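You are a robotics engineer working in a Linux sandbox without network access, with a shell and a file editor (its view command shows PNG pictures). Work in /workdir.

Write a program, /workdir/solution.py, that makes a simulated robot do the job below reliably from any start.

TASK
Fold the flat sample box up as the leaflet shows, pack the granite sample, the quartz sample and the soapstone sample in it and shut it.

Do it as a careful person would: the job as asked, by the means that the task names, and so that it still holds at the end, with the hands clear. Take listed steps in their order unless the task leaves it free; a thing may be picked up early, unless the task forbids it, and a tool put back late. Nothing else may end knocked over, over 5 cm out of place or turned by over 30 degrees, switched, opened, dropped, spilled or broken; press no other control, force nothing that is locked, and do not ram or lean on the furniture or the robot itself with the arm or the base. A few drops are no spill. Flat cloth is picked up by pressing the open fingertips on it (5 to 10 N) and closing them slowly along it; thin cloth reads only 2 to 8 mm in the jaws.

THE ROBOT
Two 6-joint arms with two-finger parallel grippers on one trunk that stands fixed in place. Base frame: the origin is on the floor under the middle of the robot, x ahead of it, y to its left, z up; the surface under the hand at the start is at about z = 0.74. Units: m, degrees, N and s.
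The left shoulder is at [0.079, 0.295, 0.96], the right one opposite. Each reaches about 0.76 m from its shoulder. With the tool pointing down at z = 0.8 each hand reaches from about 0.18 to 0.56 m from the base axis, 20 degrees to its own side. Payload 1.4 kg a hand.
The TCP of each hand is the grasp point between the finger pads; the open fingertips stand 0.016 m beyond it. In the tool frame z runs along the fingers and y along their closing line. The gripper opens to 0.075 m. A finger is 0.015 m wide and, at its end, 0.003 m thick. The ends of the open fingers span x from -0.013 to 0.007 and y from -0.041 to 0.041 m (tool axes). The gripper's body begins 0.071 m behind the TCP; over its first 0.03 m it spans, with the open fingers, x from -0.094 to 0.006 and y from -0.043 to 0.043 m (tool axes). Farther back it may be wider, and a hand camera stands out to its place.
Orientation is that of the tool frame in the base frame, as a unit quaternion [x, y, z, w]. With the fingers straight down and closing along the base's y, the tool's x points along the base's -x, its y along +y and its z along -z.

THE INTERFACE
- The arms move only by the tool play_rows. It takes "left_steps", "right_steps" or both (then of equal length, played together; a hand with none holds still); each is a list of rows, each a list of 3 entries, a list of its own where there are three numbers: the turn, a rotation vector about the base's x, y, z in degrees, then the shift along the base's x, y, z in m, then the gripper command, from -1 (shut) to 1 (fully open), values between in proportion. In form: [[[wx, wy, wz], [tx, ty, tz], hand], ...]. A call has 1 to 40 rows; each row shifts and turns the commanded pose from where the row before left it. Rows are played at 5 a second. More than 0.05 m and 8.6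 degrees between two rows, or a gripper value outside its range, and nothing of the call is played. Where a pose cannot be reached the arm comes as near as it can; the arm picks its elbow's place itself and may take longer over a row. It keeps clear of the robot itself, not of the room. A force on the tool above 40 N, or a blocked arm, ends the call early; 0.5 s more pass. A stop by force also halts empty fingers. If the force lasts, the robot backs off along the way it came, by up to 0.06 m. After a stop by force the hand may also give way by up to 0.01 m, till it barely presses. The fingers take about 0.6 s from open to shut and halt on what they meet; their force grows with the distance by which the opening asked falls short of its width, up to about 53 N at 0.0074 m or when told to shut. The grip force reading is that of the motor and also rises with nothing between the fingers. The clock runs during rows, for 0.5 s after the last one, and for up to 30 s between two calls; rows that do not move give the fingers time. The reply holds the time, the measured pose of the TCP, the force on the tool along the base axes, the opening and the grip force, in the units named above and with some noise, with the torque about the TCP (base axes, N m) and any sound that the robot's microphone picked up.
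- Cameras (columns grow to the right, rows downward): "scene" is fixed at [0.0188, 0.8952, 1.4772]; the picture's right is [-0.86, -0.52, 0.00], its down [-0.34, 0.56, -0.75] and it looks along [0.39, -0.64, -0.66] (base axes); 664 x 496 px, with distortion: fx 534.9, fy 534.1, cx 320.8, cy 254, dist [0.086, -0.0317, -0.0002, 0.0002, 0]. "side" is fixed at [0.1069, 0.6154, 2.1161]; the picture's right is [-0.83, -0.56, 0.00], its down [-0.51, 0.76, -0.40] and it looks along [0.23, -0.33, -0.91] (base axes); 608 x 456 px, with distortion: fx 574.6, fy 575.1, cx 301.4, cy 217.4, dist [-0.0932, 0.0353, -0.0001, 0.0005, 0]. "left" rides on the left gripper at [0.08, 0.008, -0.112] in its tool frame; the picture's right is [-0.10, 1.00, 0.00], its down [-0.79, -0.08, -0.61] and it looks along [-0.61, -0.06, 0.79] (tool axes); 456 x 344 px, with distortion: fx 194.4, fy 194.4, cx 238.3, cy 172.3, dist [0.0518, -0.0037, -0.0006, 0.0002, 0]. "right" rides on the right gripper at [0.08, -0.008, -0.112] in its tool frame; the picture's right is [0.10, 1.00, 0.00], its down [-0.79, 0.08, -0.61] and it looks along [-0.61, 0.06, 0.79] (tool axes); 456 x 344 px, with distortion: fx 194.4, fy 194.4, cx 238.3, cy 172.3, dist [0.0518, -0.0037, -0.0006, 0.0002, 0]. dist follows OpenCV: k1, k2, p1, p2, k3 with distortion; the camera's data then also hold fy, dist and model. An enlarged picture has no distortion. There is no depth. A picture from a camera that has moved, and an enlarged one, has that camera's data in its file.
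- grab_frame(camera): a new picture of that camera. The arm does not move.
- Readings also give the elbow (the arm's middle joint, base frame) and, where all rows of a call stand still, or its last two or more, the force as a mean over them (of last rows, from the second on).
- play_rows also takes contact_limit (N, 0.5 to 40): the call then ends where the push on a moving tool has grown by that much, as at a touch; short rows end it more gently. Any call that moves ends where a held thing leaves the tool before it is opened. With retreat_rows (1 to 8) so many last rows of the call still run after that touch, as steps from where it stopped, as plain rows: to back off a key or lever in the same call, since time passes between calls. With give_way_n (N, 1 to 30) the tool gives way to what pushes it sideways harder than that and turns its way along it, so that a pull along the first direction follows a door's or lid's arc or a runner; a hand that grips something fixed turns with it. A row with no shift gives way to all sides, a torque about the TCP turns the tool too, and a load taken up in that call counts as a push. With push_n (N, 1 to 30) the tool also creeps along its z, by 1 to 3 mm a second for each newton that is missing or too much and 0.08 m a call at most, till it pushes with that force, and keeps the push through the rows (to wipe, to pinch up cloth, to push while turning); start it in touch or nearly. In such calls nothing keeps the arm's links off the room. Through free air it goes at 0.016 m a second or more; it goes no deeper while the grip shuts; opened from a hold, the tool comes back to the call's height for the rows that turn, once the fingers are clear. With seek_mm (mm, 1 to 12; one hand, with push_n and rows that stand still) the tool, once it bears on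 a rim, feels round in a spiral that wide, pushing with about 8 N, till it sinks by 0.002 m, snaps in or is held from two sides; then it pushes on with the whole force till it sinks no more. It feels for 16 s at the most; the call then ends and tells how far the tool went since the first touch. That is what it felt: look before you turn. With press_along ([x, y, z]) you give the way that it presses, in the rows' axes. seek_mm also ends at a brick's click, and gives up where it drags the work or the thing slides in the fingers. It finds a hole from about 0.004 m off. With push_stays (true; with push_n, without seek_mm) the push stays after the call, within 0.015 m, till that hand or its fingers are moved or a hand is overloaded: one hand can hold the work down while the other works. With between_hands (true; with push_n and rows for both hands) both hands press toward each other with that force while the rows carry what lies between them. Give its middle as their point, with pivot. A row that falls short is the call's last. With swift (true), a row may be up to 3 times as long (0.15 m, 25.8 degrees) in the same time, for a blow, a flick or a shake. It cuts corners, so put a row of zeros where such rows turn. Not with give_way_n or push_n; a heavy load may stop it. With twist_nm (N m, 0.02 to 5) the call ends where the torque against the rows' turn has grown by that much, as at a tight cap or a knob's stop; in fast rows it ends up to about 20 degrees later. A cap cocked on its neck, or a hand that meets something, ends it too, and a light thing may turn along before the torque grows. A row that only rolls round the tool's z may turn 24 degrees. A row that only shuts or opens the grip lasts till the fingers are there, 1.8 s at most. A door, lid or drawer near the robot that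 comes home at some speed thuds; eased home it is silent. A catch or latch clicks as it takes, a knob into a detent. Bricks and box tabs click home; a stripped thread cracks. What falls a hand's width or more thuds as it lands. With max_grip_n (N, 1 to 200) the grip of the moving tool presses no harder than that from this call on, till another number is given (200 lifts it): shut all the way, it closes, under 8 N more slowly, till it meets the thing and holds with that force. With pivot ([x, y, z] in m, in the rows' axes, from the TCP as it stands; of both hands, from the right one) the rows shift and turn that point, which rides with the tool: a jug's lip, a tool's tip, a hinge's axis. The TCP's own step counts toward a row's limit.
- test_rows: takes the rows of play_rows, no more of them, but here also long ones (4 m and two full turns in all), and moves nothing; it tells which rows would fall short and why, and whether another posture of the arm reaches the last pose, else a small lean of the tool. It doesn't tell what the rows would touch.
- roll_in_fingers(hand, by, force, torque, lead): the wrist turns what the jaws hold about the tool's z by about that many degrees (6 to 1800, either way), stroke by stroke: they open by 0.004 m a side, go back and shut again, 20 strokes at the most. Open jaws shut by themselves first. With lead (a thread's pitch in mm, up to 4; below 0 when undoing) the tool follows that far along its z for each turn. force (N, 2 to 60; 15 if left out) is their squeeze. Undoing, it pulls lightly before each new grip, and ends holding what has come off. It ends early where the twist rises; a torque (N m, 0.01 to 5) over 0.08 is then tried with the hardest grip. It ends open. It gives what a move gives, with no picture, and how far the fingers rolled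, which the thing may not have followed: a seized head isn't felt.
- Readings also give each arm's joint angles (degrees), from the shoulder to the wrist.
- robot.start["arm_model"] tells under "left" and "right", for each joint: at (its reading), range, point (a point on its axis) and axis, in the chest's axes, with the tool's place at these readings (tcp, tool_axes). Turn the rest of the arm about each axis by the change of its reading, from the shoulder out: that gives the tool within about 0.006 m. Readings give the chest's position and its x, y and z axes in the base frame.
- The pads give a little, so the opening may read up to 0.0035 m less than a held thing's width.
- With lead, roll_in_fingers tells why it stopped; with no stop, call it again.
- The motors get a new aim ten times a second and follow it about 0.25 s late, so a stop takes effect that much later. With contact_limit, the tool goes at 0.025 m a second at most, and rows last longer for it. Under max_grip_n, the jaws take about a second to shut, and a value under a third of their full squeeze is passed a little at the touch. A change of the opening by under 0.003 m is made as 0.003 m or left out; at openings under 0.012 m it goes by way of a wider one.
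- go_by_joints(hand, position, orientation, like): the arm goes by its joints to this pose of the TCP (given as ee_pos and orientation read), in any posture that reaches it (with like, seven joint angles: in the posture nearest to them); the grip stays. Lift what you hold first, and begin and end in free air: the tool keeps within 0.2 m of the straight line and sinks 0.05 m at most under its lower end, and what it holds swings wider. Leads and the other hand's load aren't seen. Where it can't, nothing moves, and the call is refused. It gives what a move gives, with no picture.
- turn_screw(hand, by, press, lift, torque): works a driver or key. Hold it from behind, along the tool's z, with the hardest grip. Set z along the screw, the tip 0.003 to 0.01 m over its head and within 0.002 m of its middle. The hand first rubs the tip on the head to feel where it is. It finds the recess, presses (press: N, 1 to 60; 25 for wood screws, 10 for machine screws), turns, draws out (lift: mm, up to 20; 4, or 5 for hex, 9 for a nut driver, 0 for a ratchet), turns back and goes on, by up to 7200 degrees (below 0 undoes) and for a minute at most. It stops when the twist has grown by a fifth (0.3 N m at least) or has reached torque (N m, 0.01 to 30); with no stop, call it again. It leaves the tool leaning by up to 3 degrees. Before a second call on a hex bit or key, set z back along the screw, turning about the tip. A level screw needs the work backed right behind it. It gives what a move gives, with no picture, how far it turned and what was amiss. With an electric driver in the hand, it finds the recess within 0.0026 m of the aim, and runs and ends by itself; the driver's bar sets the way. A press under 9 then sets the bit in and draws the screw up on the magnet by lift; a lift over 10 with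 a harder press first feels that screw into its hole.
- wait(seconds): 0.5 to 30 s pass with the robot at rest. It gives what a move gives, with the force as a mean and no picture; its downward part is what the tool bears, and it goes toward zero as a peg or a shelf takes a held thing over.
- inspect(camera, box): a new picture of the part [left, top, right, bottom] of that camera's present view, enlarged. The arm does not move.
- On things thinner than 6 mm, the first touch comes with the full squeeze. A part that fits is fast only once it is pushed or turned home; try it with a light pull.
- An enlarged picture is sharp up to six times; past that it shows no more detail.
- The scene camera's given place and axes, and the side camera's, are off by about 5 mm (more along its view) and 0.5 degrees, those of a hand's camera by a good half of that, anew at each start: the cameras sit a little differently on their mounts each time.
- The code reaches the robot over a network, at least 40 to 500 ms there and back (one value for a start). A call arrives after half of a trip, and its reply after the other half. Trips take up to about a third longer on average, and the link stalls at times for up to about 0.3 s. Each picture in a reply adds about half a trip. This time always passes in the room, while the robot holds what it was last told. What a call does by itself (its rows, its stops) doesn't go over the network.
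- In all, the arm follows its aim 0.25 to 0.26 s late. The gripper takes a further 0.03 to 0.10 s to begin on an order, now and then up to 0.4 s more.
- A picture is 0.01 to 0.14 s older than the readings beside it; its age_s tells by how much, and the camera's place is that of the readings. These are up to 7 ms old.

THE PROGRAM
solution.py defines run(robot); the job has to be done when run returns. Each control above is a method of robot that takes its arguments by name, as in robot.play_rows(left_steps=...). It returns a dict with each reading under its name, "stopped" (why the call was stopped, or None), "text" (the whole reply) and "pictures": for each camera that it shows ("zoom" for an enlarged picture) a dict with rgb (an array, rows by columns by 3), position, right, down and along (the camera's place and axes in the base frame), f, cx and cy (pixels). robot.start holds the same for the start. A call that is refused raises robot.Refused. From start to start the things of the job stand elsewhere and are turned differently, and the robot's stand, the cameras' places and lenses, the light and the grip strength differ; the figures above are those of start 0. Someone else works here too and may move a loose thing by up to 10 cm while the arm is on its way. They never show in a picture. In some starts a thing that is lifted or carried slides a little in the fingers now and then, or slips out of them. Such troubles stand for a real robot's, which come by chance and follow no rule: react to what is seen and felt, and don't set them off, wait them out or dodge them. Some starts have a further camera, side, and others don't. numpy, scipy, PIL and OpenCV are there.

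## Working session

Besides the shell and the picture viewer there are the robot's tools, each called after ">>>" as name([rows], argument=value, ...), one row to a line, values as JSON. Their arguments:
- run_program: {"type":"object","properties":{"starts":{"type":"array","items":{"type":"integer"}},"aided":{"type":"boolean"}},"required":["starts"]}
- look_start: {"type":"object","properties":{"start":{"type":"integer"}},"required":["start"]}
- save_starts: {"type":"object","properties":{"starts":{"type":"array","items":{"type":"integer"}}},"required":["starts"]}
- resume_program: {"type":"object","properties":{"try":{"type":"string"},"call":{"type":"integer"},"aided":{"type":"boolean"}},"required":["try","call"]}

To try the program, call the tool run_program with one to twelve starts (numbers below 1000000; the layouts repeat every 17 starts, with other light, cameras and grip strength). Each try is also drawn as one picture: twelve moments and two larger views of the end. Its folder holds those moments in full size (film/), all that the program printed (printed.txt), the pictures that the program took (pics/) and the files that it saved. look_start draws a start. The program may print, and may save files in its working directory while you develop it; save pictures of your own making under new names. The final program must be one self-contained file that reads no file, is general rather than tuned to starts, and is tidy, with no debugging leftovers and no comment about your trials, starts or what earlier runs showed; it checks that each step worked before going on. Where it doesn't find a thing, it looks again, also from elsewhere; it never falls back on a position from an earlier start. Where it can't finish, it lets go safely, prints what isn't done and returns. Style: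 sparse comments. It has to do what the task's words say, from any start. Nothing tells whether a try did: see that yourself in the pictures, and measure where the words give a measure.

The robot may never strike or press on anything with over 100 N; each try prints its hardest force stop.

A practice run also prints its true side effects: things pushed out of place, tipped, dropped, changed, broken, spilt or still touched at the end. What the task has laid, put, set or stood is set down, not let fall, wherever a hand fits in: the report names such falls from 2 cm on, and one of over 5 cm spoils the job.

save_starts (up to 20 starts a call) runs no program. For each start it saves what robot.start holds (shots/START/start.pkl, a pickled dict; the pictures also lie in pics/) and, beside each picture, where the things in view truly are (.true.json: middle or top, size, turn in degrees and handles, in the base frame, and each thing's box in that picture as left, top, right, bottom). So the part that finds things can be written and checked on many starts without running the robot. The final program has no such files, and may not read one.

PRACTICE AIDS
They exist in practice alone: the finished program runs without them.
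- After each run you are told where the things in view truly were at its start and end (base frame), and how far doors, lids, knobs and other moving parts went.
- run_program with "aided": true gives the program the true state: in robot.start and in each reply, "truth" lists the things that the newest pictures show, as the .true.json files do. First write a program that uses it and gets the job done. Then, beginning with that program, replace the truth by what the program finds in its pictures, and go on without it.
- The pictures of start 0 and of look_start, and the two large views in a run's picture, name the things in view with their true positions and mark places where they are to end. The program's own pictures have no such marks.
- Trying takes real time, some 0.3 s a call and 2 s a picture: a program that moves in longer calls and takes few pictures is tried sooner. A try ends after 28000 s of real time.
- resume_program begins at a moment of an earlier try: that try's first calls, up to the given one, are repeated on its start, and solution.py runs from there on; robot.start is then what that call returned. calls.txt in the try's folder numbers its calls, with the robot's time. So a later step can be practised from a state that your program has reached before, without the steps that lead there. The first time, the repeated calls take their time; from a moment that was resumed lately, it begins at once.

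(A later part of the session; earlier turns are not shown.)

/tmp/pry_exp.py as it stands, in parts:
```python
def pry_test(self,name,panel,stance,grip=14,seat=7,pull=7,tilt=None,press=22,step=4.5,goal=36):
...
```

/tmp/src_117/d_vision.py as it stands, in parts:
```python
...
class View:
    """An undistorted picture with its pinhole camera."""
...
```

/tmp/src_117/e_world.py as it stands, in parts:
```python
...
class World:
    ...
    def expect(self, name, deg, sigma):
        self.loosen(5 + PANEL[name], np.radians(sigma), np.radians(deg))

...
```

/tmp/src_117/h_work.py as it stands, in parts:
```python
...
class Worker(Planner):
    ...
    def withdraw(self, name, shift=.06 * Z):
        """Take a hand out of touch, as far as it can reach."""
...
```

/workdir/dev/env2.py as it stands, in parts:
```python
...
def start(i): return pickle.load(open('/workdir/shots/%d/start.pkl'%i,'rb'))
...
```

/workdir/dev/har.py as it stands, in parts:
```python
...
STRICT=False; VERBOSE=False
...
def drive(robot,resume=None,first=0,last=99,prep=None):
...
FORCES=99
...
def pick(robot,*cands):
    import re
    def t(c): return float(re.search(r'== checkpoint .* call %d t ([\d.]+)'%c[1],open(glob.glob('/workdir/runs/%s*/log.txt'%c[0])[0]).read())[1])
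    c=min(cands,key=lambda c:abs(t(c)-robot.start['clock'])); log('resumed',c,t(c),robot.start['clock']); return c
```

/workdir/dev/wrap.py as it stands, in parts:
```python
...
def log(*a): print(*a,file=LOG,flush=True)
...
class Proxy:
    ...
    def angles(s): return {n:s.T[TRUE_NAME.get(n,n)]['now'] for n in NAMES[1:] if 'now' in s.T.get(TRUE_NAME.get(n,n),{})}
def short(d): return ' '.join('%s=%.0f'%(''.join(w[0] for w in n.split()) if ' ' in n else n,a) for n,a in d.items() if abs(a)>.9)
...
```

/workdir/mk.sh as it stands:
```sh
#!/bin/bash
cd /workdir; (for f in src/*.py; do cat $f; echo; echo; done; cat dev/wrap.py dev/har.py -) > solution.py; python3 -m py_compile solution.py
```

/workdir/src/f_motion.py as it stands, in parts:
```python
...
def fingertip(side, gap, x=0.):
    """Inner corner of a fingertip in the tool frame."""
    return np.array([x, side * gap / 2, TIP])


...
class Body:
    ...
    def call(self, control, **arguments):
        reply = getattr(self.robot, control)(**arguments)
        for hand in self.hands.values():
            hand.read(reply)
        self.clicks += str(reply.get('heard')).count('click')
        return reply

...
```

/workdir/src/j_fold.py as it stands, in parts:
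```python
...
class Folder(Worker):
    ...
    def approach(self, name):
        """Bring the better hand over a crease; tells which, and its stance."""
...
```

>>> resume_program(try="117_start107629", call=486, aided=true)

```text
start 107629: the program ran to its end; ended at 1049 s after 129 calls; force stops 0; side effects: none; picture: runs/122_start107629/film.png
truly, at the start (base frame, m): flat sample box middle [0.386, 0.197, 0.741], turned -98.0 degrees; granite sample middle [0.401, -0.163, 0.764], turned 94.0 degrees; flat sample box inside top [0.388, 0.197, 0.743], turned -98.0 degrees; quartz sample middle [0.399, -0.085, 0.764], turned 89.0 degrees; soapstone sample middle [0.397, -0.007, 0.764], turned 93.0 degrees; flat sample box front wall middle [0.284, 0.212, 0.741], turned to -0.0 degrees (shut 90.0, open 0.0); flat sample box back wall middle [0.488, 0.183, 0.741], turned to -0.0 degrees (shut 90.0, open 0.0); flat sample box right side middle [0.37, 0.08, 0.741], turned to 0.0 degrees (shut 90.0, open 0.0); flat sample box wall top middle [0.259, 0.215, 0.741], turned to -0.0 degrees (shut 90.0, open 0.0); flat sample box left side middle [0.402, 0.314, 0.741], turned to 0.0 degrees (shut 90.0, open 0.0); flat sample box inner wall middle [0.235, 0.218, 0.741], turned to 0.0 degrees (shut 90.0, open 0.0); flat sample box right front ear middle [0.265, 0.095, 0.741], turned to -0.0 degrees (shut 90.0, open 0.0); flat sample box left front ear middle [0.298, 0.329, 0.741], turned to -0.0 degrees (shut 90.0, open 0.0); flat sample box right back ear middle [0.471, 0.066, 0.741], turned to 0.0 degrees (shut 90.0, open 0.0); flat sample box left back ear middle [0.504, 0.3, 0.741], turned to 0.0 degrees (shut 90.0, open 0.0); flat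 sample box lid middle [0.585, 0.169, 0.741], turned to 0.0 degrees (shut 90.0, open 0.0)
truly, at the end (base frame, m): flat sample box middle [0.376, 0.369, 0.741], turned 168.0 degrees; granite sample middle [0.319, 0.369, 0.753], turned -11.0 degrees; flat sample box inside top [0.376, 0.368, 0.743], turned 168.0 degrees; quartz sample middle [0.431, 0.365, 0.753], turned -10.0 degrees; soapstone sample middle [0.376, 0.355, 0.753], turned 170.0 degrees; flat sample box left lid wing middle [0.442, 0.148, 0.742], turned to 0.6 degrees (shut 90.0, open 0.0); flat sample box lid middle [0.336, 0.172, 0.741], turned to -0.0 degrees (shut 90.0, open 0.0); flat sample box left back ear middle [0.431, 0.277, 0.763], turned to 87.7 degrees (shut 90.0, open 0.0); flat sample box lid flap middle [0.317, 0.08, 0.742], turned to 0.6 degrees (shut 90.0, open 0.0); flat sample box back wall middle [0.356, 0.268, 0.741], turned to 0.0 degrees (shut 90.0, open 0.0); flat sample box left side middle [0.471, 0.35, 0.763], turned to 89.9 degrees (shut 90.0, open 0.0); flat sample box right lid wing middle [0.229, 0.191, 0.742], turned to 0.1 degrees (shut 90.0, open 0.0); flat sample box right back ear middle [0.29, 0.307, 0.763], turned to 89.7 degrees (shut 90.0, open 0.0); stone sample board middle [0.399, -0.085, 0.747], turned 92.0 degrees; flat sample box right side middle [0.282, 0.389, 0.763], turned to 89.6 degrees (shut 90.0, open 0.0); flat sample box inner wall middle [0.391, 0.442, 0.763], turned to 85.2 degrees (shut 90.0, open 0.0)
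truly, parts that move: flat sample box front wall turns from 90 (shut) to 0 (open) degrees: -0 at the start, -0 to 89.3 on the way, 89.3 at the end; flat sample box back wall turns from 90 (shut) to 0 (open) degrees: -0 at the start, -0 to -0 on the way, 0 at the end; flat sample box right side turns from 90 (shut) to 0 (open) degrees: 0 at the start, 0 to 89.6 on the way, 89.6 at the end; flat sample box wall top turns from 90 (shut) to 0 (open) degrees: -0 at the start, -0 to 93.9 on the way, 93.9 at the end; flat sample box left side turns from 90 (shut) to 0 (open) degrees: 0 at the start, 0 to 89.9 on the way, 89.9 at the end; flat sample box inner wall turns from 90 (shut) to 0 (open) degrees: 0 at the start, 0 to 85.2 on the way, 85.2 at the end; flat sample box right front ear turns from 90 (shut) to 0 (open) degrees: -0 at the start, -0 to 89.5 on the way, 89.5 at the end; flat sample box left front ear turns from 90 (shut) to 0 (open) degrees: -0 at the start, -0 to -0 on the way, -0 at the end
STRICT
```

>>> resume_program(try="117_start106691", call=223, aided=true)

```text
start 106691: the program ran to its end; ended at 609 s after 74 calls; force stops 0; side effects: sample box is still touched; sample box right side is still touched; picture: runs/123_start106691/film.png
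truly, at the start (base frame, m): flat sample box middle [0.44, 0.229, 0.741], turned -119.0 degrees; granite sample middle [0.399, -0.015, 0.764], turned -107.0 degrees; flat sample box inside top [0.442, 0.228, 0.743], turned -119.0 degrees; quartz sample middle [0.374, -0.088, 0.764], turned -112.0 degrees; soapstone sample middle [0.349, -0.162, 0.764], turned -108.0 degrees; flat sample box right front ear middle [0.291, 0.176, 0.741], turned to -0.0 degrees (shut 90.0, open 0.0); flat sample box front wall middle [0.35, 0.279, 0.741], turned to -0.0 degrees (shut 90.0, open 0.0); flat sample box wall top middle [0.328, 0.291, 0.741], turned to -0.0 degrees (shut 90.0, open 0.0); flat sample box inner wall middle [0.307, 0.302, 0.741], turned to 0.0 degrees (shut 90.0, open 0.0); flat sample box right side middle [0.384, 0.126, 0.741], turned to 0.0 degrees (shut 90.0, open 0.0); stone sample board middle [0.374, -0.088, 0.747], turned -109.0 degrees; flat sample box left front ear middle [0.405, 0.383, 0.741], turned to -0.0 degrees (shut 90.0, open 0.0); flat sample box right back ear middle [0.474, 0.077, 0.741], turned to 0.0 degrees (shut 90.0, open 0.0); flat sample box left side middle [0.497, 0.333, 0.741], turned to 0.0 degrees (shut 90.0, open 0.0); flat sample box back wall middle [0.531, 0.18, 0.741], turned to -0.0 degrees (shut 90.0, open 0.0); flat sample box left back ear middle [0.587, 0.284, 0.741], turned to 0.0 degrees (shut 90.0, open 0.0)
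truly, at the end (base frame, m): flat sample box middle [0.375, 0.356, 0.741], turned -180.0 degrees; granite sample middle [0.398, -0.016, 0.764], turned -106.0 degrees; flat sample box inside top [0.375, 0.354, 0.743], turned -180.0 degrees; quartz sample middle [0.374, -0.09, 0.764], turned -111.0 degrees; soapstone sample middle [0.349, -0.164, 0.764], turned -107.0 degrees; flat sample box right back ear middle [0.303, 0.278, 0.762], turned to 89.9 degrees (shut 90.0, open 0.0); flat sample box right side middle [0.279, 0.356, 0.763], turned to 91.5 degrees (shut 90.0, open 0.0); flat sample box back wall middle [0.375, 0.253, 0.742], turned to 0.0 degrees (shut 90.0, open 0.0); flat sample box inner wall middle [0.374, 0.509, 0.742], turned to 0.2 degrees (shut 90.0, open 0.0); flat sample box wall top middle [0.374, 0.484, 0.742], turned to -0.1 degrees (shut 90.0, open 0.0); flat sample box front wall middle [0.374, 0.459, 0.742], turned to 0.1 degrees (shut 90.0, open 0.0); flat sample box right front ear middle [0.306, 0.436, 0.762], turned to 86.7 degrees (shut 90.0, open 0.0); flat sample box left front ear middle [0.449, 0.435, 0.768], turned to 88.3 degrees (shut 90.0, open 0.0); flat sample box right lid wing middle [0.266, 0.152, 0.742], turned to 0.0 degrees (shut 90.0, open 0.0); flat sample box left back ear middle [0.452, 0.278, 0.768], turned to 89.0 degrees (shut 90.0, open 0.0); flat sample box lid middle [0.375, 0.155, 0.742], turned to -0.0 degrees (shut 90.0, open 0.0)
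truly, parts that move: flat sample box right front ear turns from 90 (shut) to 0 (open) degrees: -0 at the start, -0 to 87 on the way, 86.7 at the end; flat sample box front wall turns from 90 (shut) to 0 (open) degrees: -0 at the start, -0.1 to 6.2 on the way, 0.1 at the end; flat sample box wall top turns from 90 (shut) to 0 (open) degrees: -0 at the start, -0.1 to 4.8 on the way, -0.1 at the end; flat sample box inner wall turns from 90 (shut) to 0 (open) degrees: 0 at the start, -0.1 to 5 on the way, 0.2 at the end; flat sample box right side turns from 90 (shut) to 0 (open) degrees: 0 at the start, 0 to 91.5 on the way, 91.5 at the end; flat sample box left front ear turns from 90 (shut) to 0 (open) degrees: -0 at the start, -0 to 88.6 on the way, 88.3 at the end; flat sample box right back ear turns from 90 (shut) to 0 (open) degrees: 0 at the start, 0 to 90.3 on the way, 89.9 at the end; flat sample box left side turns from 90 (shut) to 0 (open) degrees: 0 at the start, 0 to 77.9 on the way, 77.9 at the end
STRICT
```

```bash
cd /workdir; ./lg 122; ./lg 123
```

```text
#### 122_start107629
resumed ('117_start107629', 486) 829.1 829.4
bench [0.383 0.366 -180.000] 0.65 cost 0.25 
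crease left wing left (0, 0, 1) 1.00
   touch [-2.2 3.3 3.2]
     pry 0 true 0.1 gap 74.8 sq 0 inner [-32.5 8.9] outer [42.3 6.3] F [-1 30] box [7.5]
     pry 0 true 0.1 gap 66.4 sq 25 inner [-28.2 8.1] outer [38.2 5.6] F [-1 30] box [8.5]
     pry 9 true 8.0 gap 44.9 sq 12 inner [-11.3 9.6] outer [33.5 13.0] F [4 22] box [7.5]
  bend left wing 0->9 #499 tip [-103 209 11] gap 44.9 sq 12 F [-4 -1 21] 8
  look #503 lesc 0.53  [-8 0 -0] 2/1 sc 42 42 [4] 
   touch [-1.6 4.2 3.5]
     pry 2 true 0.6 gap 74.8 sq 0 inner [-32.4 9.9] outer [42.4 7.6] F [-1 31] box [8.4]
     pry 2 true 0.6 gap 68.1 sq 24 inner [-30.6 9.6] outer [37.4 7.2] F [1 31] box [8.4]
     pry 11 true 8.1 gap 37.7 sq 12 inner [-6.0 9.5] outer [31.5 12.9] F [3 20] box [7.4]
  bend left wing 2->11 #514 tip [-105 212 11] gap 37.7 sq 12 F [-3 -2 20] 8
  look #518 lesc 0.57  [-8 -0 -0] 2/1 sc 41 41 [4] 
   settle #522 straddle [5.4 -2.4 4.5]
   touch [-1.0 2.6 3.9]
     pry 2 true 0.7 gap 74.8 sq 0 inner [-34.5 8.2] outer [40.3 5.7] F [-1 31] box [6.8]
     pry 2 true 0.7 gap 67.6 sq 27 inner [-31.9 8.0] outer [35.6 5.3] F [-1 30] box [7.8]
     pry 11 true 8.1 gap 43.5 sq 13 inner [-12.2 9.6] outer [31.1 13.1] F [6 20] box [6.8]
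  bend left wing 2->11 #529 tip [-102 209 11] gap 43.5 sq 13 F [-6 -2 20] 8
  look #533 lesc 0.56  [-8 0 -0] 2/1 sc 41 41 [4] 
   touch [1.5 1.0 3.8]
     pry 2 true 0.7 gap 74.8 sq 0 inner [-35.7 7.9] outer [39.1 5.5] F [-6 30] box [7.9]
     pry 2 true 0.7 gap 70.2 sq 24 inner [-32.7 8.3] outer [37.5 6.0] F [-2 30] box [7.9]
     pry 11 true 0.5 gap 29.9 sq 0 inner [-15.3 9.2] outer [14.6 10.8] F [2 22] box [6.8]
  bend left wing 2->11 #544 tip [-92 208 10] gap 29.9 sq 0 F [-2 -1 22] 0
  look #548 lesc 0.55  [-8 -0 0] 2/0 sc 41 41 [4] 
   touch [0.6 1.1 3.6]
     pry 2 true 0.5 gap 74.5 sq 0 inner [-34.0 8.9] outer [40.5 6.6] F [-4 30] box [7.8]
     pry 2 true 0.5 gap 66.4 sq 26 inner [-29.0 8.8] outer [37.3 6.4] F [-0 31] box [8.8]
     pry 11 true 0.6 gap 36.2 sq 0 inner [-7.7 9.5] outer [28.4 12.5] F [6 20] box [6.8]
  bend left wing 2->11 #559 tip [-103 209 11] gap 36.2 sq 0 F [-6 -2 20] 1
  look #563 lesc 0.55  [-8 -1 -0] 2/1 sc 40 40 [4] 
   touch [-1.1 1.8 3.5]
     pry 2 true 0.6 gap 74.8 sq 0 inner [-34.2 8.9] outer [40.6 6.7] F [2 32] box [7.3]
     pry 2 true 0.7 gap 67.3 sq 26 inner [-32.2 7.9] outer [35.1 5.4] F [0 32] box [7.4]
     pry 11 true 0.6 gap 38.0 sq 0 inner [-8.5 9.7] outer [29.4 13.2] F [7 21] box [6.3]
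  bend left wing 2->11 #571 tip [-103 209 11] gap 38.0 sq 0 F [-7 -2 21] 1
  look #575 lesc 0.60  [-8 -0 0] 3/1 sc 40 40 [4] 
   touch [-1.0 2.3 3.7]
     pry 3 true 0.6 gap 74.8 sq 0 inner [-33.8 8.0] outer [40.9 5.8] F [-0 31] box [8.1]
     pry 3 true 0.6 gap 68.4 sq 24 inner [-31.6 8.2] outer [36.8 6.0] F [-1 30] box [8.1]
     pry 12 true 8.6 gap 44.4 sq 12 inner [-11.9 9.5] outer [32.4 13.1] F [7 21] box [7.1]
  bend left wing 3->12 #586 tip [-103 210 11] gap 44.4 sq 12 F [-7 -0 21] 9
  look #590 lesc 0.60  [-7 -1 -1] 3/1 sc 39 39 [4] 
   touch [0.0 2.6 3.5]
     pry 3 true 0.8 gap 74.5 sq 0 inner [-33.9 8.4] outer [40.6 6.2] F [-5 30] box [7.3]
     pry 3 true 0.7 gap 69.0 sq 25 inner [-31.9 8.1] outer [37.1 5.8] F [-0 31] box [8.5]
     pry 12 true 0.6 gap 37.7 sq 0 inner [-12.1 9.4] outer [25.4 12.3] F [4 22] box [7.3]
  bend left wing 3->12 #598 tip [-99 209 11] gap 37.7 sq 0 F [-4 -4 22] 1
  look #602 lesc 0.60  [-8 -0 -1] 3/1 sc 39 39 [4] 
   touch [-3.6 3.6 3.4]
     pry 3 true 0.6 gap 75.1 sq 0 inner [-32.1 7.8] outer [43.0 5.4] F [0 30] box [7.7]
     pry 3 true 0.5 gap 65.5 sq 25 inner [-28.9 7.7] outer [36.5 5.3] F [-1 31] box [8.8]
     pry 12 true 8.8 gap 41.2 sq 19 inner [-8.1 10.0] outer [33.0 13.9] F [7 22] box [7.7]
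  bend left wing 3->12 #611 tip [-105 211 12] gap 41.2 sq 19 F [-7 -1 22] 9
  look #615 lesc 0.62  [-7 0 0] 3/1 sc 39 39 [4] 
TROUBLE the left wing does not stay folded
   at #615 front=89 top=94 inner=85 left=90 lfe=90 lbe=88 right=90 rfe=90 rbe=90
end front=89 top=94 inner=85 left=90 lfe=90 lbe=88 right=90 rfe=90 rbe=90
#### 123_start106691
resumed ('117_start106691', 223) 470.0 470.6
bench [0.371 0.366 -180.000] 0.45 cost 0.26 
drag left ('left', 0, 0, 1) 2 2 [0.008 -0.001 0.330]
  look #225 le 0.57  [-1 4 0]   OFF right=-6
bench [0.371 0.366 -180.000] 0.45 cost 0.26 
front (15, -1) ('right', 0.055, 44, 1) 0.45
crease top left (0, 0, 1) 1.00
   touch [-1.8 -0.6 2.6]
     pry 0 true 0.0 gap 74.7 sq 0 inner [-19.9 6.4] outer [54.8 4.6] F [-1 30] box [-3.3]
     pry 0 true 0.1 gap 67.8 sq 26 inner [-16.7 6.4] outer [51.1 4.6] F [1 30] box [-1.3]
     pry 9 true 4.8 gap 45.2 sq 11 inner [0.6 6.9] outer [45.4 12.6] F [6 20] box [-7.3]
  bend top 0->9 #247 tip [-3 -148 10] gap 45.2 sq 11 F [0 -6 20] 5
  curled #249 tip [6 -149 80] gap 75.0 sq 0 F [-0 1 -2] -0 -0 0
  propped #259 tip [72 44 18] gap 55.3 sq 2 F [1 -1 14] 78 91
  lifted #275 tip [6 -80 83] gap 55.5 sq 0 F [-2 -2 -2] 0 -0 0
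  look #279 lesc 0.81  [-4 2 -0] -0/0 0/-0 0/0 sc 28 86 [0 0 0] 
  lifted #293 tip [6 -80 82] gap 55.5 sq 0 F [-3 -4 -2] 0 -0 0
  look #297 lesc 0.78  [-5 2 -0] -0/0 0/-0 0/0 sc 29 85 [0 0 0] 
TROUBLE the front wall does not come up
   at #297 left=78 lfe=88 lbe=89 right=92 rfe=87 rbe=90
end left=78 lfe=88 lbe=89 right=92 rfe=87 rbe=90
```

```bash
cd /workdir; (cat /tmp/pry_exp.py; cat <<'E'
SAVE=False; FORCES=36; STRICT=True; VERBOSE=True
def prep(B):
    for panel,k in PLAN:
        hand,stance=B.approach(panel)
        log(k); pry_test(B,hand,panel,stance,**k); B.withdraw(hand); B.expect({n:a for n,a in B.robot.angles().items() if n in (panel,'inner')},3)
        log(short(B.robot.angles()))
    raise SystemExit
def run(robot):
    global PLAN
    c=pick(robot,('117_start107629',486),('117_start106691',223),('117_start128776',227))
    PLAN=[('left wing',dict(grip=20,press=26,step=6)),('right wing',dict(grip=20,press=26,step=6)),('flap',dict(grip=20,press=26,step=6))] if c[1]==486 else [('top',dict(grip=20,press=26,step=6,goal=48)),('left wing',dict(grip=20,press=26,step=6)),('right wing',dict(grip=20,press=26,step=6))]
    try: drive(robot,c,3,3,prep)
    except SystemExit: pass
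E
) | ./mk.sh
```

```text
(no output)
```

>>> resume_program(try="117_start107629", call=486, aided=true)

```text
start 107629: the program ran to its end; ended at 938 s after 57 calls; force stops 0; side effects: none; picture: runs/124_start107629/film.png
truly, at the start (base frame, m): flat sample box middle [0.386, 0.197, 0.741], turned -98.0 degrees; granite sample middle [0.401, -0.163, 0.764], turned 94.0 degrees; flat sample box inside top [0.388, 0.197, 0.743], turned -98.0 degrees; quartz sample middle [0.399, -0.085, 0.764], turned 89.0 degrees; soapstone sample middle [0.397, -0.007, 0.764], turned 93.0 degrees; flat sample box front wall middle [0.284, 0.212, 0.741], turned to -0.0 degrees (shut 90.0, open 0.0); flat sample box back wall middle [0.488, 0.183, 0.741], turned to -0.0 degrees (shut 90.0, open 0.0); flat sample box right side middle [0.37, 0.08, 0.741], turned to 0.0 degrees (shut 90.0, open 0.0); flat sample box wall top middle [0.259, 0.215, 0.741], turned to -0.0 degrees (shut 90.0, open 0.0); flat sample box left side middle [0.402, 0.314, 0.741], turned to 0.0 degrees (shut 90.0, open 0.0); flat sample box inner wall middle [0.235, 0.218, 0.741], turned to 0.0 degrees (shut 90.0, open 0.0); flat sample box right front ear middle [0.265, 0.095, 0.741], turned to -0.0 degrees (shut 90.0, open 0.0); flat sample box left front ear middle [0.298, 0.329, 0.741], turned to -0.0 degrees (shut 90.0, open 0.0); flat sample box right back ear middle [0.471, 0.066, 0.741], turned to 0.0 degrees (shut 90.0, open 0.0); flat sample box left back ear middle [0.504, 0.3, 0.741], turned to 0.0 degrees (shut 90.0, open 0.0); flat sample box lid middle [0.585, 0.169, 0.741], turned to 0.0 degrees (shut 90.0, open 0.0)
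truly, at the end (base frame, m): flat sample box middle [0.385, 0.363, 0.741], turned -180.0 degrees; granite sample middle [0.325, 0.355, 0.753], turned 0.0 degrees; flat sample box inside top [0.385, 0.361, 0.743], turned -180.0 degrees; quartz sample middle [0.437, 0.368, 0.753], turned 0.0 degrees; soapstone sample middle [0.383, 0.35, 0.753], turned -180.0 degrees; flat sample box lid flap middle [0.386, 0.068, 0.745], turned to 13.3 degrees (shut 90.0, open 0.0); flat sample box lid middle [0.386, 0.161, 0.742], turned to -0.0 degrees (shut 90.0, open 0.0); flat sample box right lid wing middle [0.278, 0.158, 0.745], turned to 12.7 degrees (shut 90.0, open 0.0); flat sample box left lid wing middle [0.494, 0.159, 0.742], turned to 2.8 degrees (shut 90.0, open 0.0); stone sample board middle [0.399, -0.085, 0.747], turned 92.0 degrees; flat sample box back wall middle [0.385, 0.259, 0.741], turned to 0.0 degrees (shut 90.0, open 0.0); flat sample box right back ear middle [0.313, 0.284, 0.763], turned to 89.9 degrees (shut 90.0, open 0.0); flat sample box left back ear middle [0.457, 0.284, 0.763], turned to 87.8 degrees (shut 90.0, open 0.0); flat sample box right side middle [0.288, 0.362, 0.763], turned to 89.6 degrees (shut 90.0, open 0.0); flat sample box left side middle [0.481, 0.363, 0.763], turned to 89.9 degrees (shut 90.0, open 0.0); flat sample box wall top middle [0.384, 0.441, 0.784], turned to 93.9 degrees (shut 90.0, open 0.0)
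truly, parts that move: flat sample box front wall turns from 90 (shut) to 0 (open) degrees: -0 at the start, -0 to 89.3 on the way, 89.3 at the end; flat sample box back wall turns from 90 (shut) to 0 (open) degrees: -0 at the start, -0 to -0 on the way, 0 at the end; flat sample box right side turns from 90 (shut) to 0 (open) degrees: 0 at the start, 0 to 89.6 on the way, 89.6 at the end; flat sample box wall top turns from 90 (shut) to 0 (open) degrees: -0 at the start, -0 to 93.9 on the way, 93.9 at the end; flat sample box left side turns from 90 (shut) to 0 (open) degrees: 0 at the start, 0 to 89.9 on the way, 89.9 at the end; flat sample box inner wall turns from 90 (shut) to 0 (open) degrees: 0 at the start, 0 to 85.1 on the way, 85.1 at the end; flat sample box right front ear turns from 90 (shut) to 0 (open) degrees: -0 at the start, -0 to 89.5 on the way, 89.5 at the end; flat sample box left front ear turns from 90 (shut) to 0 (open) degrees: -0 at the start, -0 to -0 on the way, -0 at the end
```

>>> resume_program(try="117_start106691", call=223, aided=true)

```text
start 106691: the program ran to its end; ended at 578 s after 54 calls; force stops 0; side effects: none; picture: runs/125_start106691/film.png
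truly, at the start (base frame, m): flat sample box middle [0.44, 0.229, 0.741], turned -119.0 degrees; granite sample middle [0.399, -0.015, 0.764], turned -107.0 degrees; flat sample box inside top [0.442, 0.228, 0.743], turned -119.0 degrees; quartz sample middle [0.374, -0.088, 0.764], turned -112.0 degrees; soapstone sample middle [0.349, -0.162, 0.764], turned -108.0 degrees; flat sample box right front ear middle [0.291, 0.176, 0.741], turned to -0.0 degrees (shut 90.0, open 0.0); flat sample box front wall middle [0.35, 0.279, 0.741], turned to -0.0 degrees (shut 90.0, open 0.0); flat sample box wall top middle [0.328, 0.291, 0.741], turned to -0.0 degrees (shut 90.0, open 0.0); flat sample box inner wall middle [0.307, 0.302, 0.741], turned to 0.0 degrees (shut 90.0, open 0.0); flat sample box right side middle [0.384, 0.126, 0.741], turned to 0.0 degrees (shut 90.0, open 0.0); stone sample board middle [0.374, -0.088, 0.747], turned -109.0 degrees; flat sample box left front ear middle [0.405, 0.383, 0.741], turned to -0.0 degrees (shut 90.0, open 0.0); flat sample box right back ear middle [0.474, 0.077, 0.741], turned to 0.0 degrees (shut 90.0, open 0.0); flat sample box left side middle [0.497, 0.333, 0.741], turned to 0.0 degrees (shut 90.0, open 0.0); flat sample box back wall middle [0.531, 0.18, 0.741], turned to -0.0 degrees (shut 90.0, open 0.0); flat sample box left back ear middle [0.587, 0.284, 0.741], turned to 0.0 degrees (shut 90.0, open 0.0)
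truly, at the end (base frame, m): flat sample box middle [0.382, 0.361, 0.742], turned -180.0 degrees; granite sample middle [0.399, -0.015, 0.764], turned -107.0 degrees; flat sample box inside top [0.382, 0.36, 0.743], turned -180.0 degrees; quartz sample middle [0.374, -0.088, 0.764], turned -112.0 degrees; soapstone sample middle [0.349, -0.162, 0.764], turned -108.0 degrees; flat sample box right lid wing middle [0.276, 0.156, 0.745], turned to 12.1 degrees (shut 90.0, open 0.0); flat sample box lid middle [0.384, 0.16, 0.741], turned to 0.0 degrees (shut 90.0, open 0.0); flat sample box right back ear middle [0.306, 0.283, 0.768], turned to 90.0 degrees (shut 90.0, open 0.0); flat sample box lid flap middle [0.385, 0.067, 0.742], turned to 0.2 degrees (shut 90.0, open 0.0); flat sample box back wall middle [0.383, 0.258, 0.742], turned to -0.1 degrees (shut 90.0, open 0.0); flat sample box right side middle [0.281, 0.361, 0.763], turned to 76.9 degrees (shut 90.0, open 0.0); flat sample box left lid wing middle [0.492, 0.158, 0.744], turned to 9.4 degrees (shut 90.0, open 0.0); flat sample box left back ear middle [0.461, 0.284, 0.768], turned to 89.2 degrees (shut 90.0, open 0.0); stone sample board middle [0.374, -0.088, 0.747], turned -109.0 degrees; flat sample box left side middle [0.484, 0.362, 0.763], turned to 76.6 degrees (shut 90.0, open 0.0); flat sample box right front ear middle [0.307, 0.441, 0.769], turned to 86.8 degrees (shut 90.0, open 0.0)
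truly, parts that move: flat sample box right front ear turns from 90 (shut) to 0 (open) degrees: -0 at the start, -0 to 87 on the way, 86.8 at the end; flat sample box front wall turns from 90 (shut) to 0 (open) degrees: -0 at the start, -0 to -0 on the way, 0 at the end; flat sample box wall top turns from 90 (shut) to 0 (open) degrees: -0 at the start, -0 to 10.4 on the way, 0.3 at the end; flat sample box inner wall turns from 90 (shut) to 0 (open) degrees: 0 at the start, -0.1 to 10.4 on the way, -0.1 at the end; flat sample box right side turns from 90 (shut) to 0 (open) degrees: 0 at the start, 0 to 76.9 on the way, 76.9 at the end; flat sample box left front ear turns from 90 (shut) to 0 (open) degrees: -0 at the start, -0 to 88.6 on the way, 88.5 at the end; flat sample box right back ear turns from 90 (shut) to 0 (open) degrees: 0 at the start, 0 to 90.3 on the way, 90 at the end; flat sample box left side turns from 90 (shut) to 0 (open) degrees: 0 at the start, 0 to 76.6 on the way, 76.6 at the end
```

```bash
cd /workdir; ./lg 124; ./lg 125
```

```text
#### 124_start107629
resumed ('117_start107629', 486) 829.1 829.4
crease left wing left (0, 0, 1) 1.00
{'grip': 20, 'press': 26, 'step': 6}
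   touch [-1.5 5.2 3.8]
     pry 0 true 0.1 gap 74.8 sq 0 inner [-33.5 9.4] outer [41.2 7.3] F [1 31] box [7.1]
     pry 0 true 0.1 gap 68.7 sq 16 inner [-31.8 9.5] outer [36.8 6.9] F [-2 31] box [7.1]
     pry 6 true 6.0 gap 68.4 sq 16 inner [-30.0 10.7] outer [38.4 12.5] F [8 27] box [7.1]
     pry 12 true 12.1 gap 67.9 sq 17 inner [-29.9 11.0] outer [37.8 16.4] F [7 27] box [7.1]
     pry 18 true 17.3 gap 67.3 sq 16 inner [-29.6 11.4] outer [37.1 20.3] F [8 26] box [7.1]
     pry 24 true 2.8 gap 38.0 sq 0 inner [-29.1 11.5] outer [8.5 17.0] F [3 27] box [7.1]
rest 2.8
front=89 top=94 inner=85 left=90 lfe=90 lbe=88 lw=3 right=90 rfe=90 rbe=90
crease right wing left (0, 0, -1) 0.73
{'grip': 20, 'press': 26, 'step': 6}
   touch [-1.1 2.6 3.8]
     pry 0 true 0.1 gap 74.5 sq 0 inner [-34.9 5.5] outer [39.5 2.6] F [-1 30] box [-7.6]
     pry 0 true 0.1 gap 66.4 sq 16 inner [-31.9 5.4] outer [34.4 2.7] F [2 30] box [-6.6]
     pry 6 true 6.6 gap 66.1 sq 16 inner [-32.1 7.2] outer [34.0 8.3] F [9 30] box [-6.6]
     pry 12 true 12.7 gap 65.8 sq 16 inner [-31.7 7.6] outer [34.0 12.3] F [10 29] box [-6.6]
     pry 18 true 18.7 gap 65.3 sq 16 inner [-31.2 7.4] outer [33.6 15.8] F [8 30] box [-6.6]
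     pry 24 true 23.3 gap 64.7 sq 15 inner [-30.9 7.8] outer [32.9 18.9] F [10 28] box [-6.6]
     pry 30 true 29.6 gap 63.8 sq 16 inner [-30.2 7.6] outer [31.8 22.6] F [9 31] box [-6.6]
     pry 36 true 35.4 gap 62.6 sq 16 inner [-29.7 7.9] outer [30.2 25.8] F [7 28] box [-6.6]
rest 12.7
front=89 top=94 inner=85 left=90 lfe=90 lbe=88 lw=3 right=90 rfe=90 rbe=90 rw=13
crease flap left (0, 0, -1) 1.00
{'grip': 20, 'press': 26, 'step': 6}
   touch [-5.3 0.6 4.4]
     pry 0 true 0.1 gap 74.8 sq 0 inner [-33.0 9.9] outer [41.8 8.4] F [-2 30] box [-0.8]
     pry 0 true 0.1 gap 67.6 sq 17 inner [-30.9 10.2] outer [36.7 8.4] F [0 31] box [0.2]
     pry 6 true 7.7 gap 67.3 sq 17 inner [-31.1 9.6] outer [36.1 12.4] F [7 26] box [0.2]
     pry 12 true 13.3 gap 67.0 sq 17 inner [-30.8 9.4] outer [35.9 15.6] F [7 26] box [0.2]
     pry 18 true 19.7 gap 66.4 sq 16 inner [-30.6 9.6] outer [35.0 19.6] F [7 25] box [0.2]
     pry 24 true 26.3 gap 65.5 sq 17 inner [-30.9 9.8] outer [33.1 23.4] F [7 27] box [0.2]
     pry 30 true 31.7 gap 64.4 sq 15 inner [-30.4 9.8] outer [31.9 26.3] F [6 24] box [0.2]
     pry 36 true 34.7 gap 53.4 sq 9 inner [-19.1 10.4] outer [31.3 28.1] F [6 25] box [0.2]
rest 13.3
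front=89 top=94 inner=85 flap=13 left=90 lfe=90 lbe=88 lw=3 right=90 rfe=90 rbe=90 rw=13
#### 125_start106691
resumed ('117_start106691', 223) 470.0 470.6
crease top left (0, 0, 1) 1.00
  look #225 le 0.78  [-4 3 -1]   OFF right=-6
{'grip': 20, 'press': 26, 'step': 6, 'goal': 48}
   touch [1.6 1.2 2.6]
     pry 0 true 0.1 gap 74.7 sq 0 inner [-20.8 6.2] outer [53.9 4.4] F [-0 30] box [-3.5]
     pry 0 true 0.1 gap 70.0 sq 19 inner [-17.9 7.0] outer [52.1 5.2] F [-0 31] box [-1.5]
     pry 6 true 3.6 gap 69.8 sq 17 inner [-18.8 6.5] outer [50.9 9.9] F [8 25] box [-1.5]
     pry 12 true 6.9 gap 69.3 sq 20 inner [-18.5 6.9] outer [50.2 15.3] F [7 25] box [-1.5]
     pry 18 true 10.4 gap 68.5 sq 16 inner [-18.5 7.0] outer [48.7 20.6] F [7 25] box [-1.5]
     pry 24 true 0.3 gap 53.2 sq 0 inner [-13.0 7.0] outer [38.1 21.7] F [7 24] box [-3.5]
rest 0.3
left=77 lfe=88 lbe=89 right=77 rfe=87 rbe=90
crease left wing left (0, 0, 1) 1.00
{'grip': 20, 'press': 26, 'step': 6}
   touch [-0.4 1.6 1.4]
     pry 0 true 0.0 gap 74.7 sq 0 inner [-34.2 5.6] outer [40.4 3.3] F [-2 30] box [3.5]
     pry 0 true 0.0 gap 69.5 sq 19 inner [-30.8 5.5] outer [38.7 3.2] F [0 30] box [5.5]
     pry 6 true 7.9 gap 69.3 sq 17 inner [-29.4 6.7] outer [39.8 9.7] F [10 25] box [5.5]
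     pry 12 true 13.6 gap 69.0 sq 21 inner [-29.5 7.0] outer [39.2 13.3] F [8 27] box [5.5]
     pry 18 true 19.0 gap 68.3 sq 18 inner [-29.2 7.2] outer [38.5 16.7] F [9 26] box [5.5]
     pry 24 true 25.3 gap 67.5 sq 18 inner [-29.0 7.6] outer [37.2 20.7] F [9 24] box [5.5]
     pry 30 true 9.4 gap 47.5 sq 0 inner [-26.2 7.7] outer [20.0 18.5] F [4 25] box [4.5]
rest 9.4
left=77 lfe=88 lbe=89 lw=9 right=77 rfe=87 rbe=90
crease right wing left (0, 0, -1) 0.69
{'grip': 20, 'press': 26, 'step': 6}
   touch [-0.7 0.1 1.5]
     pry 0 true 0.0 gap 75.0 sq 0 inner [-34.0 2.2] outer [40.9 -0.7] F [0 29] box [-4.6]
     pry 0 true 0.2 gap 66.0 sq 16 inner [-31.7 2.1] outer [34.3 -0.6] F [0 30] box [-2.6]
     pry 6 true 6.6 gap 65.8 sq 19 inner [-33.6 5.2] outer [32.2 5.8] F [9 29] box [-2.6]
     pry 12 true 12.5 gap 65.5 sq 17 inner [-33.4 5.2] outer [31.9 9.5] F [10 31] box [-2.6]
     pry 18 true 18.0 gap 65.0 sq 19 inner [-32.8 5.3] outer [31.8 12.9] F [8 29] box [-2.6]
     pry 24 true 23.6 gap 64.3 sq 17 inner [-32.2 5.2] outer [31.2 16.1] F [9 28] box [-2.6]
     pry 30 true 29.9 gap 63.3 sq 16 inner [-31.9 5.7] outer [29.8 20.1] F [8 28] box [-2.6]
     pry 36 true 34.8 gap 59.0 sq 11 inner [-28.3 5.8] outer [28.2 22.8] F [9 28] box [-2.6]
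rest 12.1
left=77 lfe=88 lbe=89 lw=9 right=77 rfe=87 rbe=90 rw=12
```

```bash
cd /workdir; (cat /tmp/pry_exp.py; cat <<'E'
SAVE=False; FORCES=36; STRICT=True; VERBOSE=True
_pl=pry_log; IMS=[]
def pry_log(B,h,panel,L,angle):
    _pl(B,h,panel,L,angle)
    H=B.hands[h]; v=View(B.robot.start['pictures'][h]) if 0 else None
    mp,mR=H.mount; c=mR.T@(fingertip(L.k,H.gap)-mp); u,w=238.3+194.4*c[0]/c[2],172.3+194.4*c[1]/c[2]
    r=B.call('inspect',camera=h,box=[int(u-34),int(w-22),int(u+34),int(w+30)])
    IMS.append(cv2.resize(r['pictures']['zoom']['rgb'],(400,300)))
    ims=IMS+[IMS[0]*0]*(-len(IMS)%4)
    cv2.imwrite('sheet.png',np.vstack([np.hstack(ims[i:i+4]) for i in range(0,len(ims),4)])[...,::-1])
def prep(B):
    for panel,k in PLAN:
        hand,stance=B.approach(panel)
        log(k); pry_test(B,hand,panel,stance,**k); B.withdraw(hand); B.expect({n:a for n,a in B.robot.angles().items() if n in (panel,'inner')},3)
        log(short(B.robot.angles()))
    raise SystemExit
def run(robot):
    global PLAN
    c=pick(robot,('117_start107629',486),('117_start106691',223),('117_start128776',227))
    PLAN=[('top',dict(grip=20,press=26,step=3,goal=30))]
    try: drive(robot,c,3,3,prep)
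    except SystemExit: pass
E
) | ./mk.sh
```

```text
(no output)
```

>>> resume_program(try="117_start106691", call=223, aided=true)

```text
start 106691: the program ran to its end; ended at 510 s after 30 calls; force stops 0; side effects: none; picture: runs/126_start106691/film.png
truly, at the start (base frame, m): flat sample box middle [0.44, 0.229, 0.741], turned -119.0 degrees; granite sample middle [0.399, -0.015, 0.764], turned -107.0 degrees; flat sample box inside top [0.442, 0.228, 0.743], turned -119.0 degrees; quartz sample middle [0.374, -0.088, 0.764], turned -112.0 degrees; soapstone sample middle [0.349, -0.162, 0.764], turned -108.0 degrees; flat sample box right front ear middle [0.291, 0.176, 0.741], turned to -0.0 degrees (shut 90.0, open 0.0); flat sample box front wall middle [0.35, 0.279, 0.741], turned to -0.0 degrees (shut 90.0, open 0.0); flat sample box wall top middle [0.328, 0.291, 0.741], turned to -0.0 degrees (shut 90.0, open 0.0); flat sample box inner wall middle [0.307, 0.302, 0.741], turned to 0.0 degrees (shut 90.0, open 0.0); flat sample box right side middle [0.384, 0.126, 0.741], turned to 0.0 degrees (shut 90.0, open 0.0); stone sample board middle [0.374, -0.088, 0.747], turned -109.0 degrees; flat sample box left front ear middle [0.405, 0.383, 0.741], turned to -0.0 degrees (shut 90.0, open 0.0); flat sample box right back ear middle [0.474, 0.077, 0.741], turned to 0.0 degrees (shut 90.0, open 0.0); flat sample box left side middle [0.497, 0.333, 0.741], turned to 0.0 degrees (shut 90.0, open 0.0); flat sample box back wall middle [0.531, 0.18, 0.741], turned to -0.0 degrees (shut 90.0, open 0.0); flat sample box left back ear middle [0.587, 0.284, 0.741], turned to 0.0 degrees (shut 90.0, open 0.0)
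truly, at the end (base frame, m): flat sample box middle [0.383, 0.362, 0.742], turned -180.0 degrees; granite sample middle [0.399, -0.015, 0.764], turned -107.0 degrees; flat sample box inside top [0.383, 0.36, 0.743], turned -180.0 degrees; quartz sample middle [0.374, -0.088, 0.764], turned -112.0 degrees; soapstone sample middle [0.349, -0.162, 0.764], turned -108.0 degrees; flat sample box wall top middle [0.382, 0.49, 0.742], turned to 0.2 degrees (shut 90.0, open 0.0); flat sample box inner wall middle [0.382, 0.515, 0.742], turned to -0.2 degrees (shut 90.0, open 0.0); flat sample box front wall middle [0.382, 0.465, 0.742], turned to 0.0 degrees (shut 90.0, open 0.0); flat sample box right front ear middle [0.307, 0.441, 0.769], turned to 86.9 degrees (shut 90.0, open 0.0); flat sample box left front ear middle [0.457, 0.442, 0.769], turned to 88.5 degrees (shut 90.0, open 0.0); flat sample box right side middle [0.281, 0.361, 0.763], turned to 76.9 degrees (shut 90.0, open 0.0); flat sample box left side middle [0.484, 0.363, 0.763], turned to 76.6 degrees (shut 90.0, open 0.0); flat sample box right back ear middle [0.306, 0.283, 0.768], turned to 90.1 degrees (shut 90.0, open 0.0); flat sample box left back ear middle [0.461, 0.284, 0.768], turned to 89.2 degrees (shut 90.0, open 0.0); flat sample box back wall middle [0.384, 0.259, 0.742], turned to -0.0 degrees (shut 90.0, open 0.0); leaflet middle [0.349, 0.542, 0.56], turned -90.0 degrees
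truly, parts that move: flat sample box right front ear turns from 90 (shut) to 0 (open) degrees: -0 at the start, -0 to 87 on the way, 86.9 at the end; flat sample box front wall turns from 90 (shut) to 0 (open) degrees: -0 at the start, -0 to -0 on the way, 0 at the end; flat sample box wall top turns from 90 (shut) to 0 (open) degrees: -0 at the start, -0 to 10.5 on the way, 0.2 at the end; flat sample box inner wall turns from 90 (shut) to 0 (open) degrees: 0 at the start, -0.2 to 10.6 on the way, -0.2 at the end; flat sample box right side turns from 90 (shut) to 0 (open) degrees: 0 at the start, 0 to 76.9 on the way, 76.9 at the end; flat sample box left front ear turns from 90 (shut) to 0 (open) degrees: -0 at the start, -0 to 88.6 on the way, 88.5 at the end; flat sample box right back ear turns from 90 (shut) to 0 (open) degrees: 0 at the start, 0 to 90.3 on the way, 90.1 at the end; flat sample box left side turns from 90 (shut) to 0 (open) degrees: 0 at the start, 0 to 76.6 on the way, 76.6 at the end
```

```bash
cd /workdir; ./lg 126
```

```text
#### 126_start106691
resumed ('117_start106691', 223) 470.0 470.6
crease top left (0, 0, 1) 1.00
  look #225 le 0.78  [-4 3 -1]   OFF right=-6
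{'grip': 20, 'press': 26, 'step': 3, 'goal': 30}
   touch [-1.5 -1.8 2.6]
     pry 0 true 0.1 gap 75.0 sq 0 inner [-18.8 6.2] outer [56.2 4.3] F [1 30] box [-3.6]
     pry 0 true 0.2 gap 67.5 sq 19 inner [-16.1 6.4] outer [51.3 4.5] F [1 31] box [-0.6]
     pry 3 true 2.5 gap 67.3 sq 18 inner [-16.0 6.8] outer [51.3 8.2] F [6 27] box [-0.6]
     pry 6 true 4.0 gap 67.0 sq 17 inner [-15.1 6.7] outer [51.8 10.7] F [8 25] box [-0.6]
     pry 9 true 6.0 gap 67.0 sq 16 inner [-15.4 6.8] outer [51.3 13.6] F [8 26] box [-0.6]
     pry 12 true 7.6 gap 66.5 sq 20 inner [-15.4 6.8] outer [50.5 16.2] F [7 25] box [-0.6]
     pry 15 true 9.1 gap 66.3 sq 18 inner [-15.4 6.8] outer [49.8 18.6] F [7 25] box [-0.6]
     pry 18 true 10.5 gap 66.0 sq 17 inner [-15.0 7.1] outer [49.6 20.8] F [8 24] box [-0.6]
     pry 21 true 0.2 gap 43.5 sq 0 inner [-12.3 7.0] outer [30.0 16.9] F [5 25] box [-3.6]
rest 0.2
left=77 lfe=88 lbe=89 right=77 rfe=87 rbe=90
```

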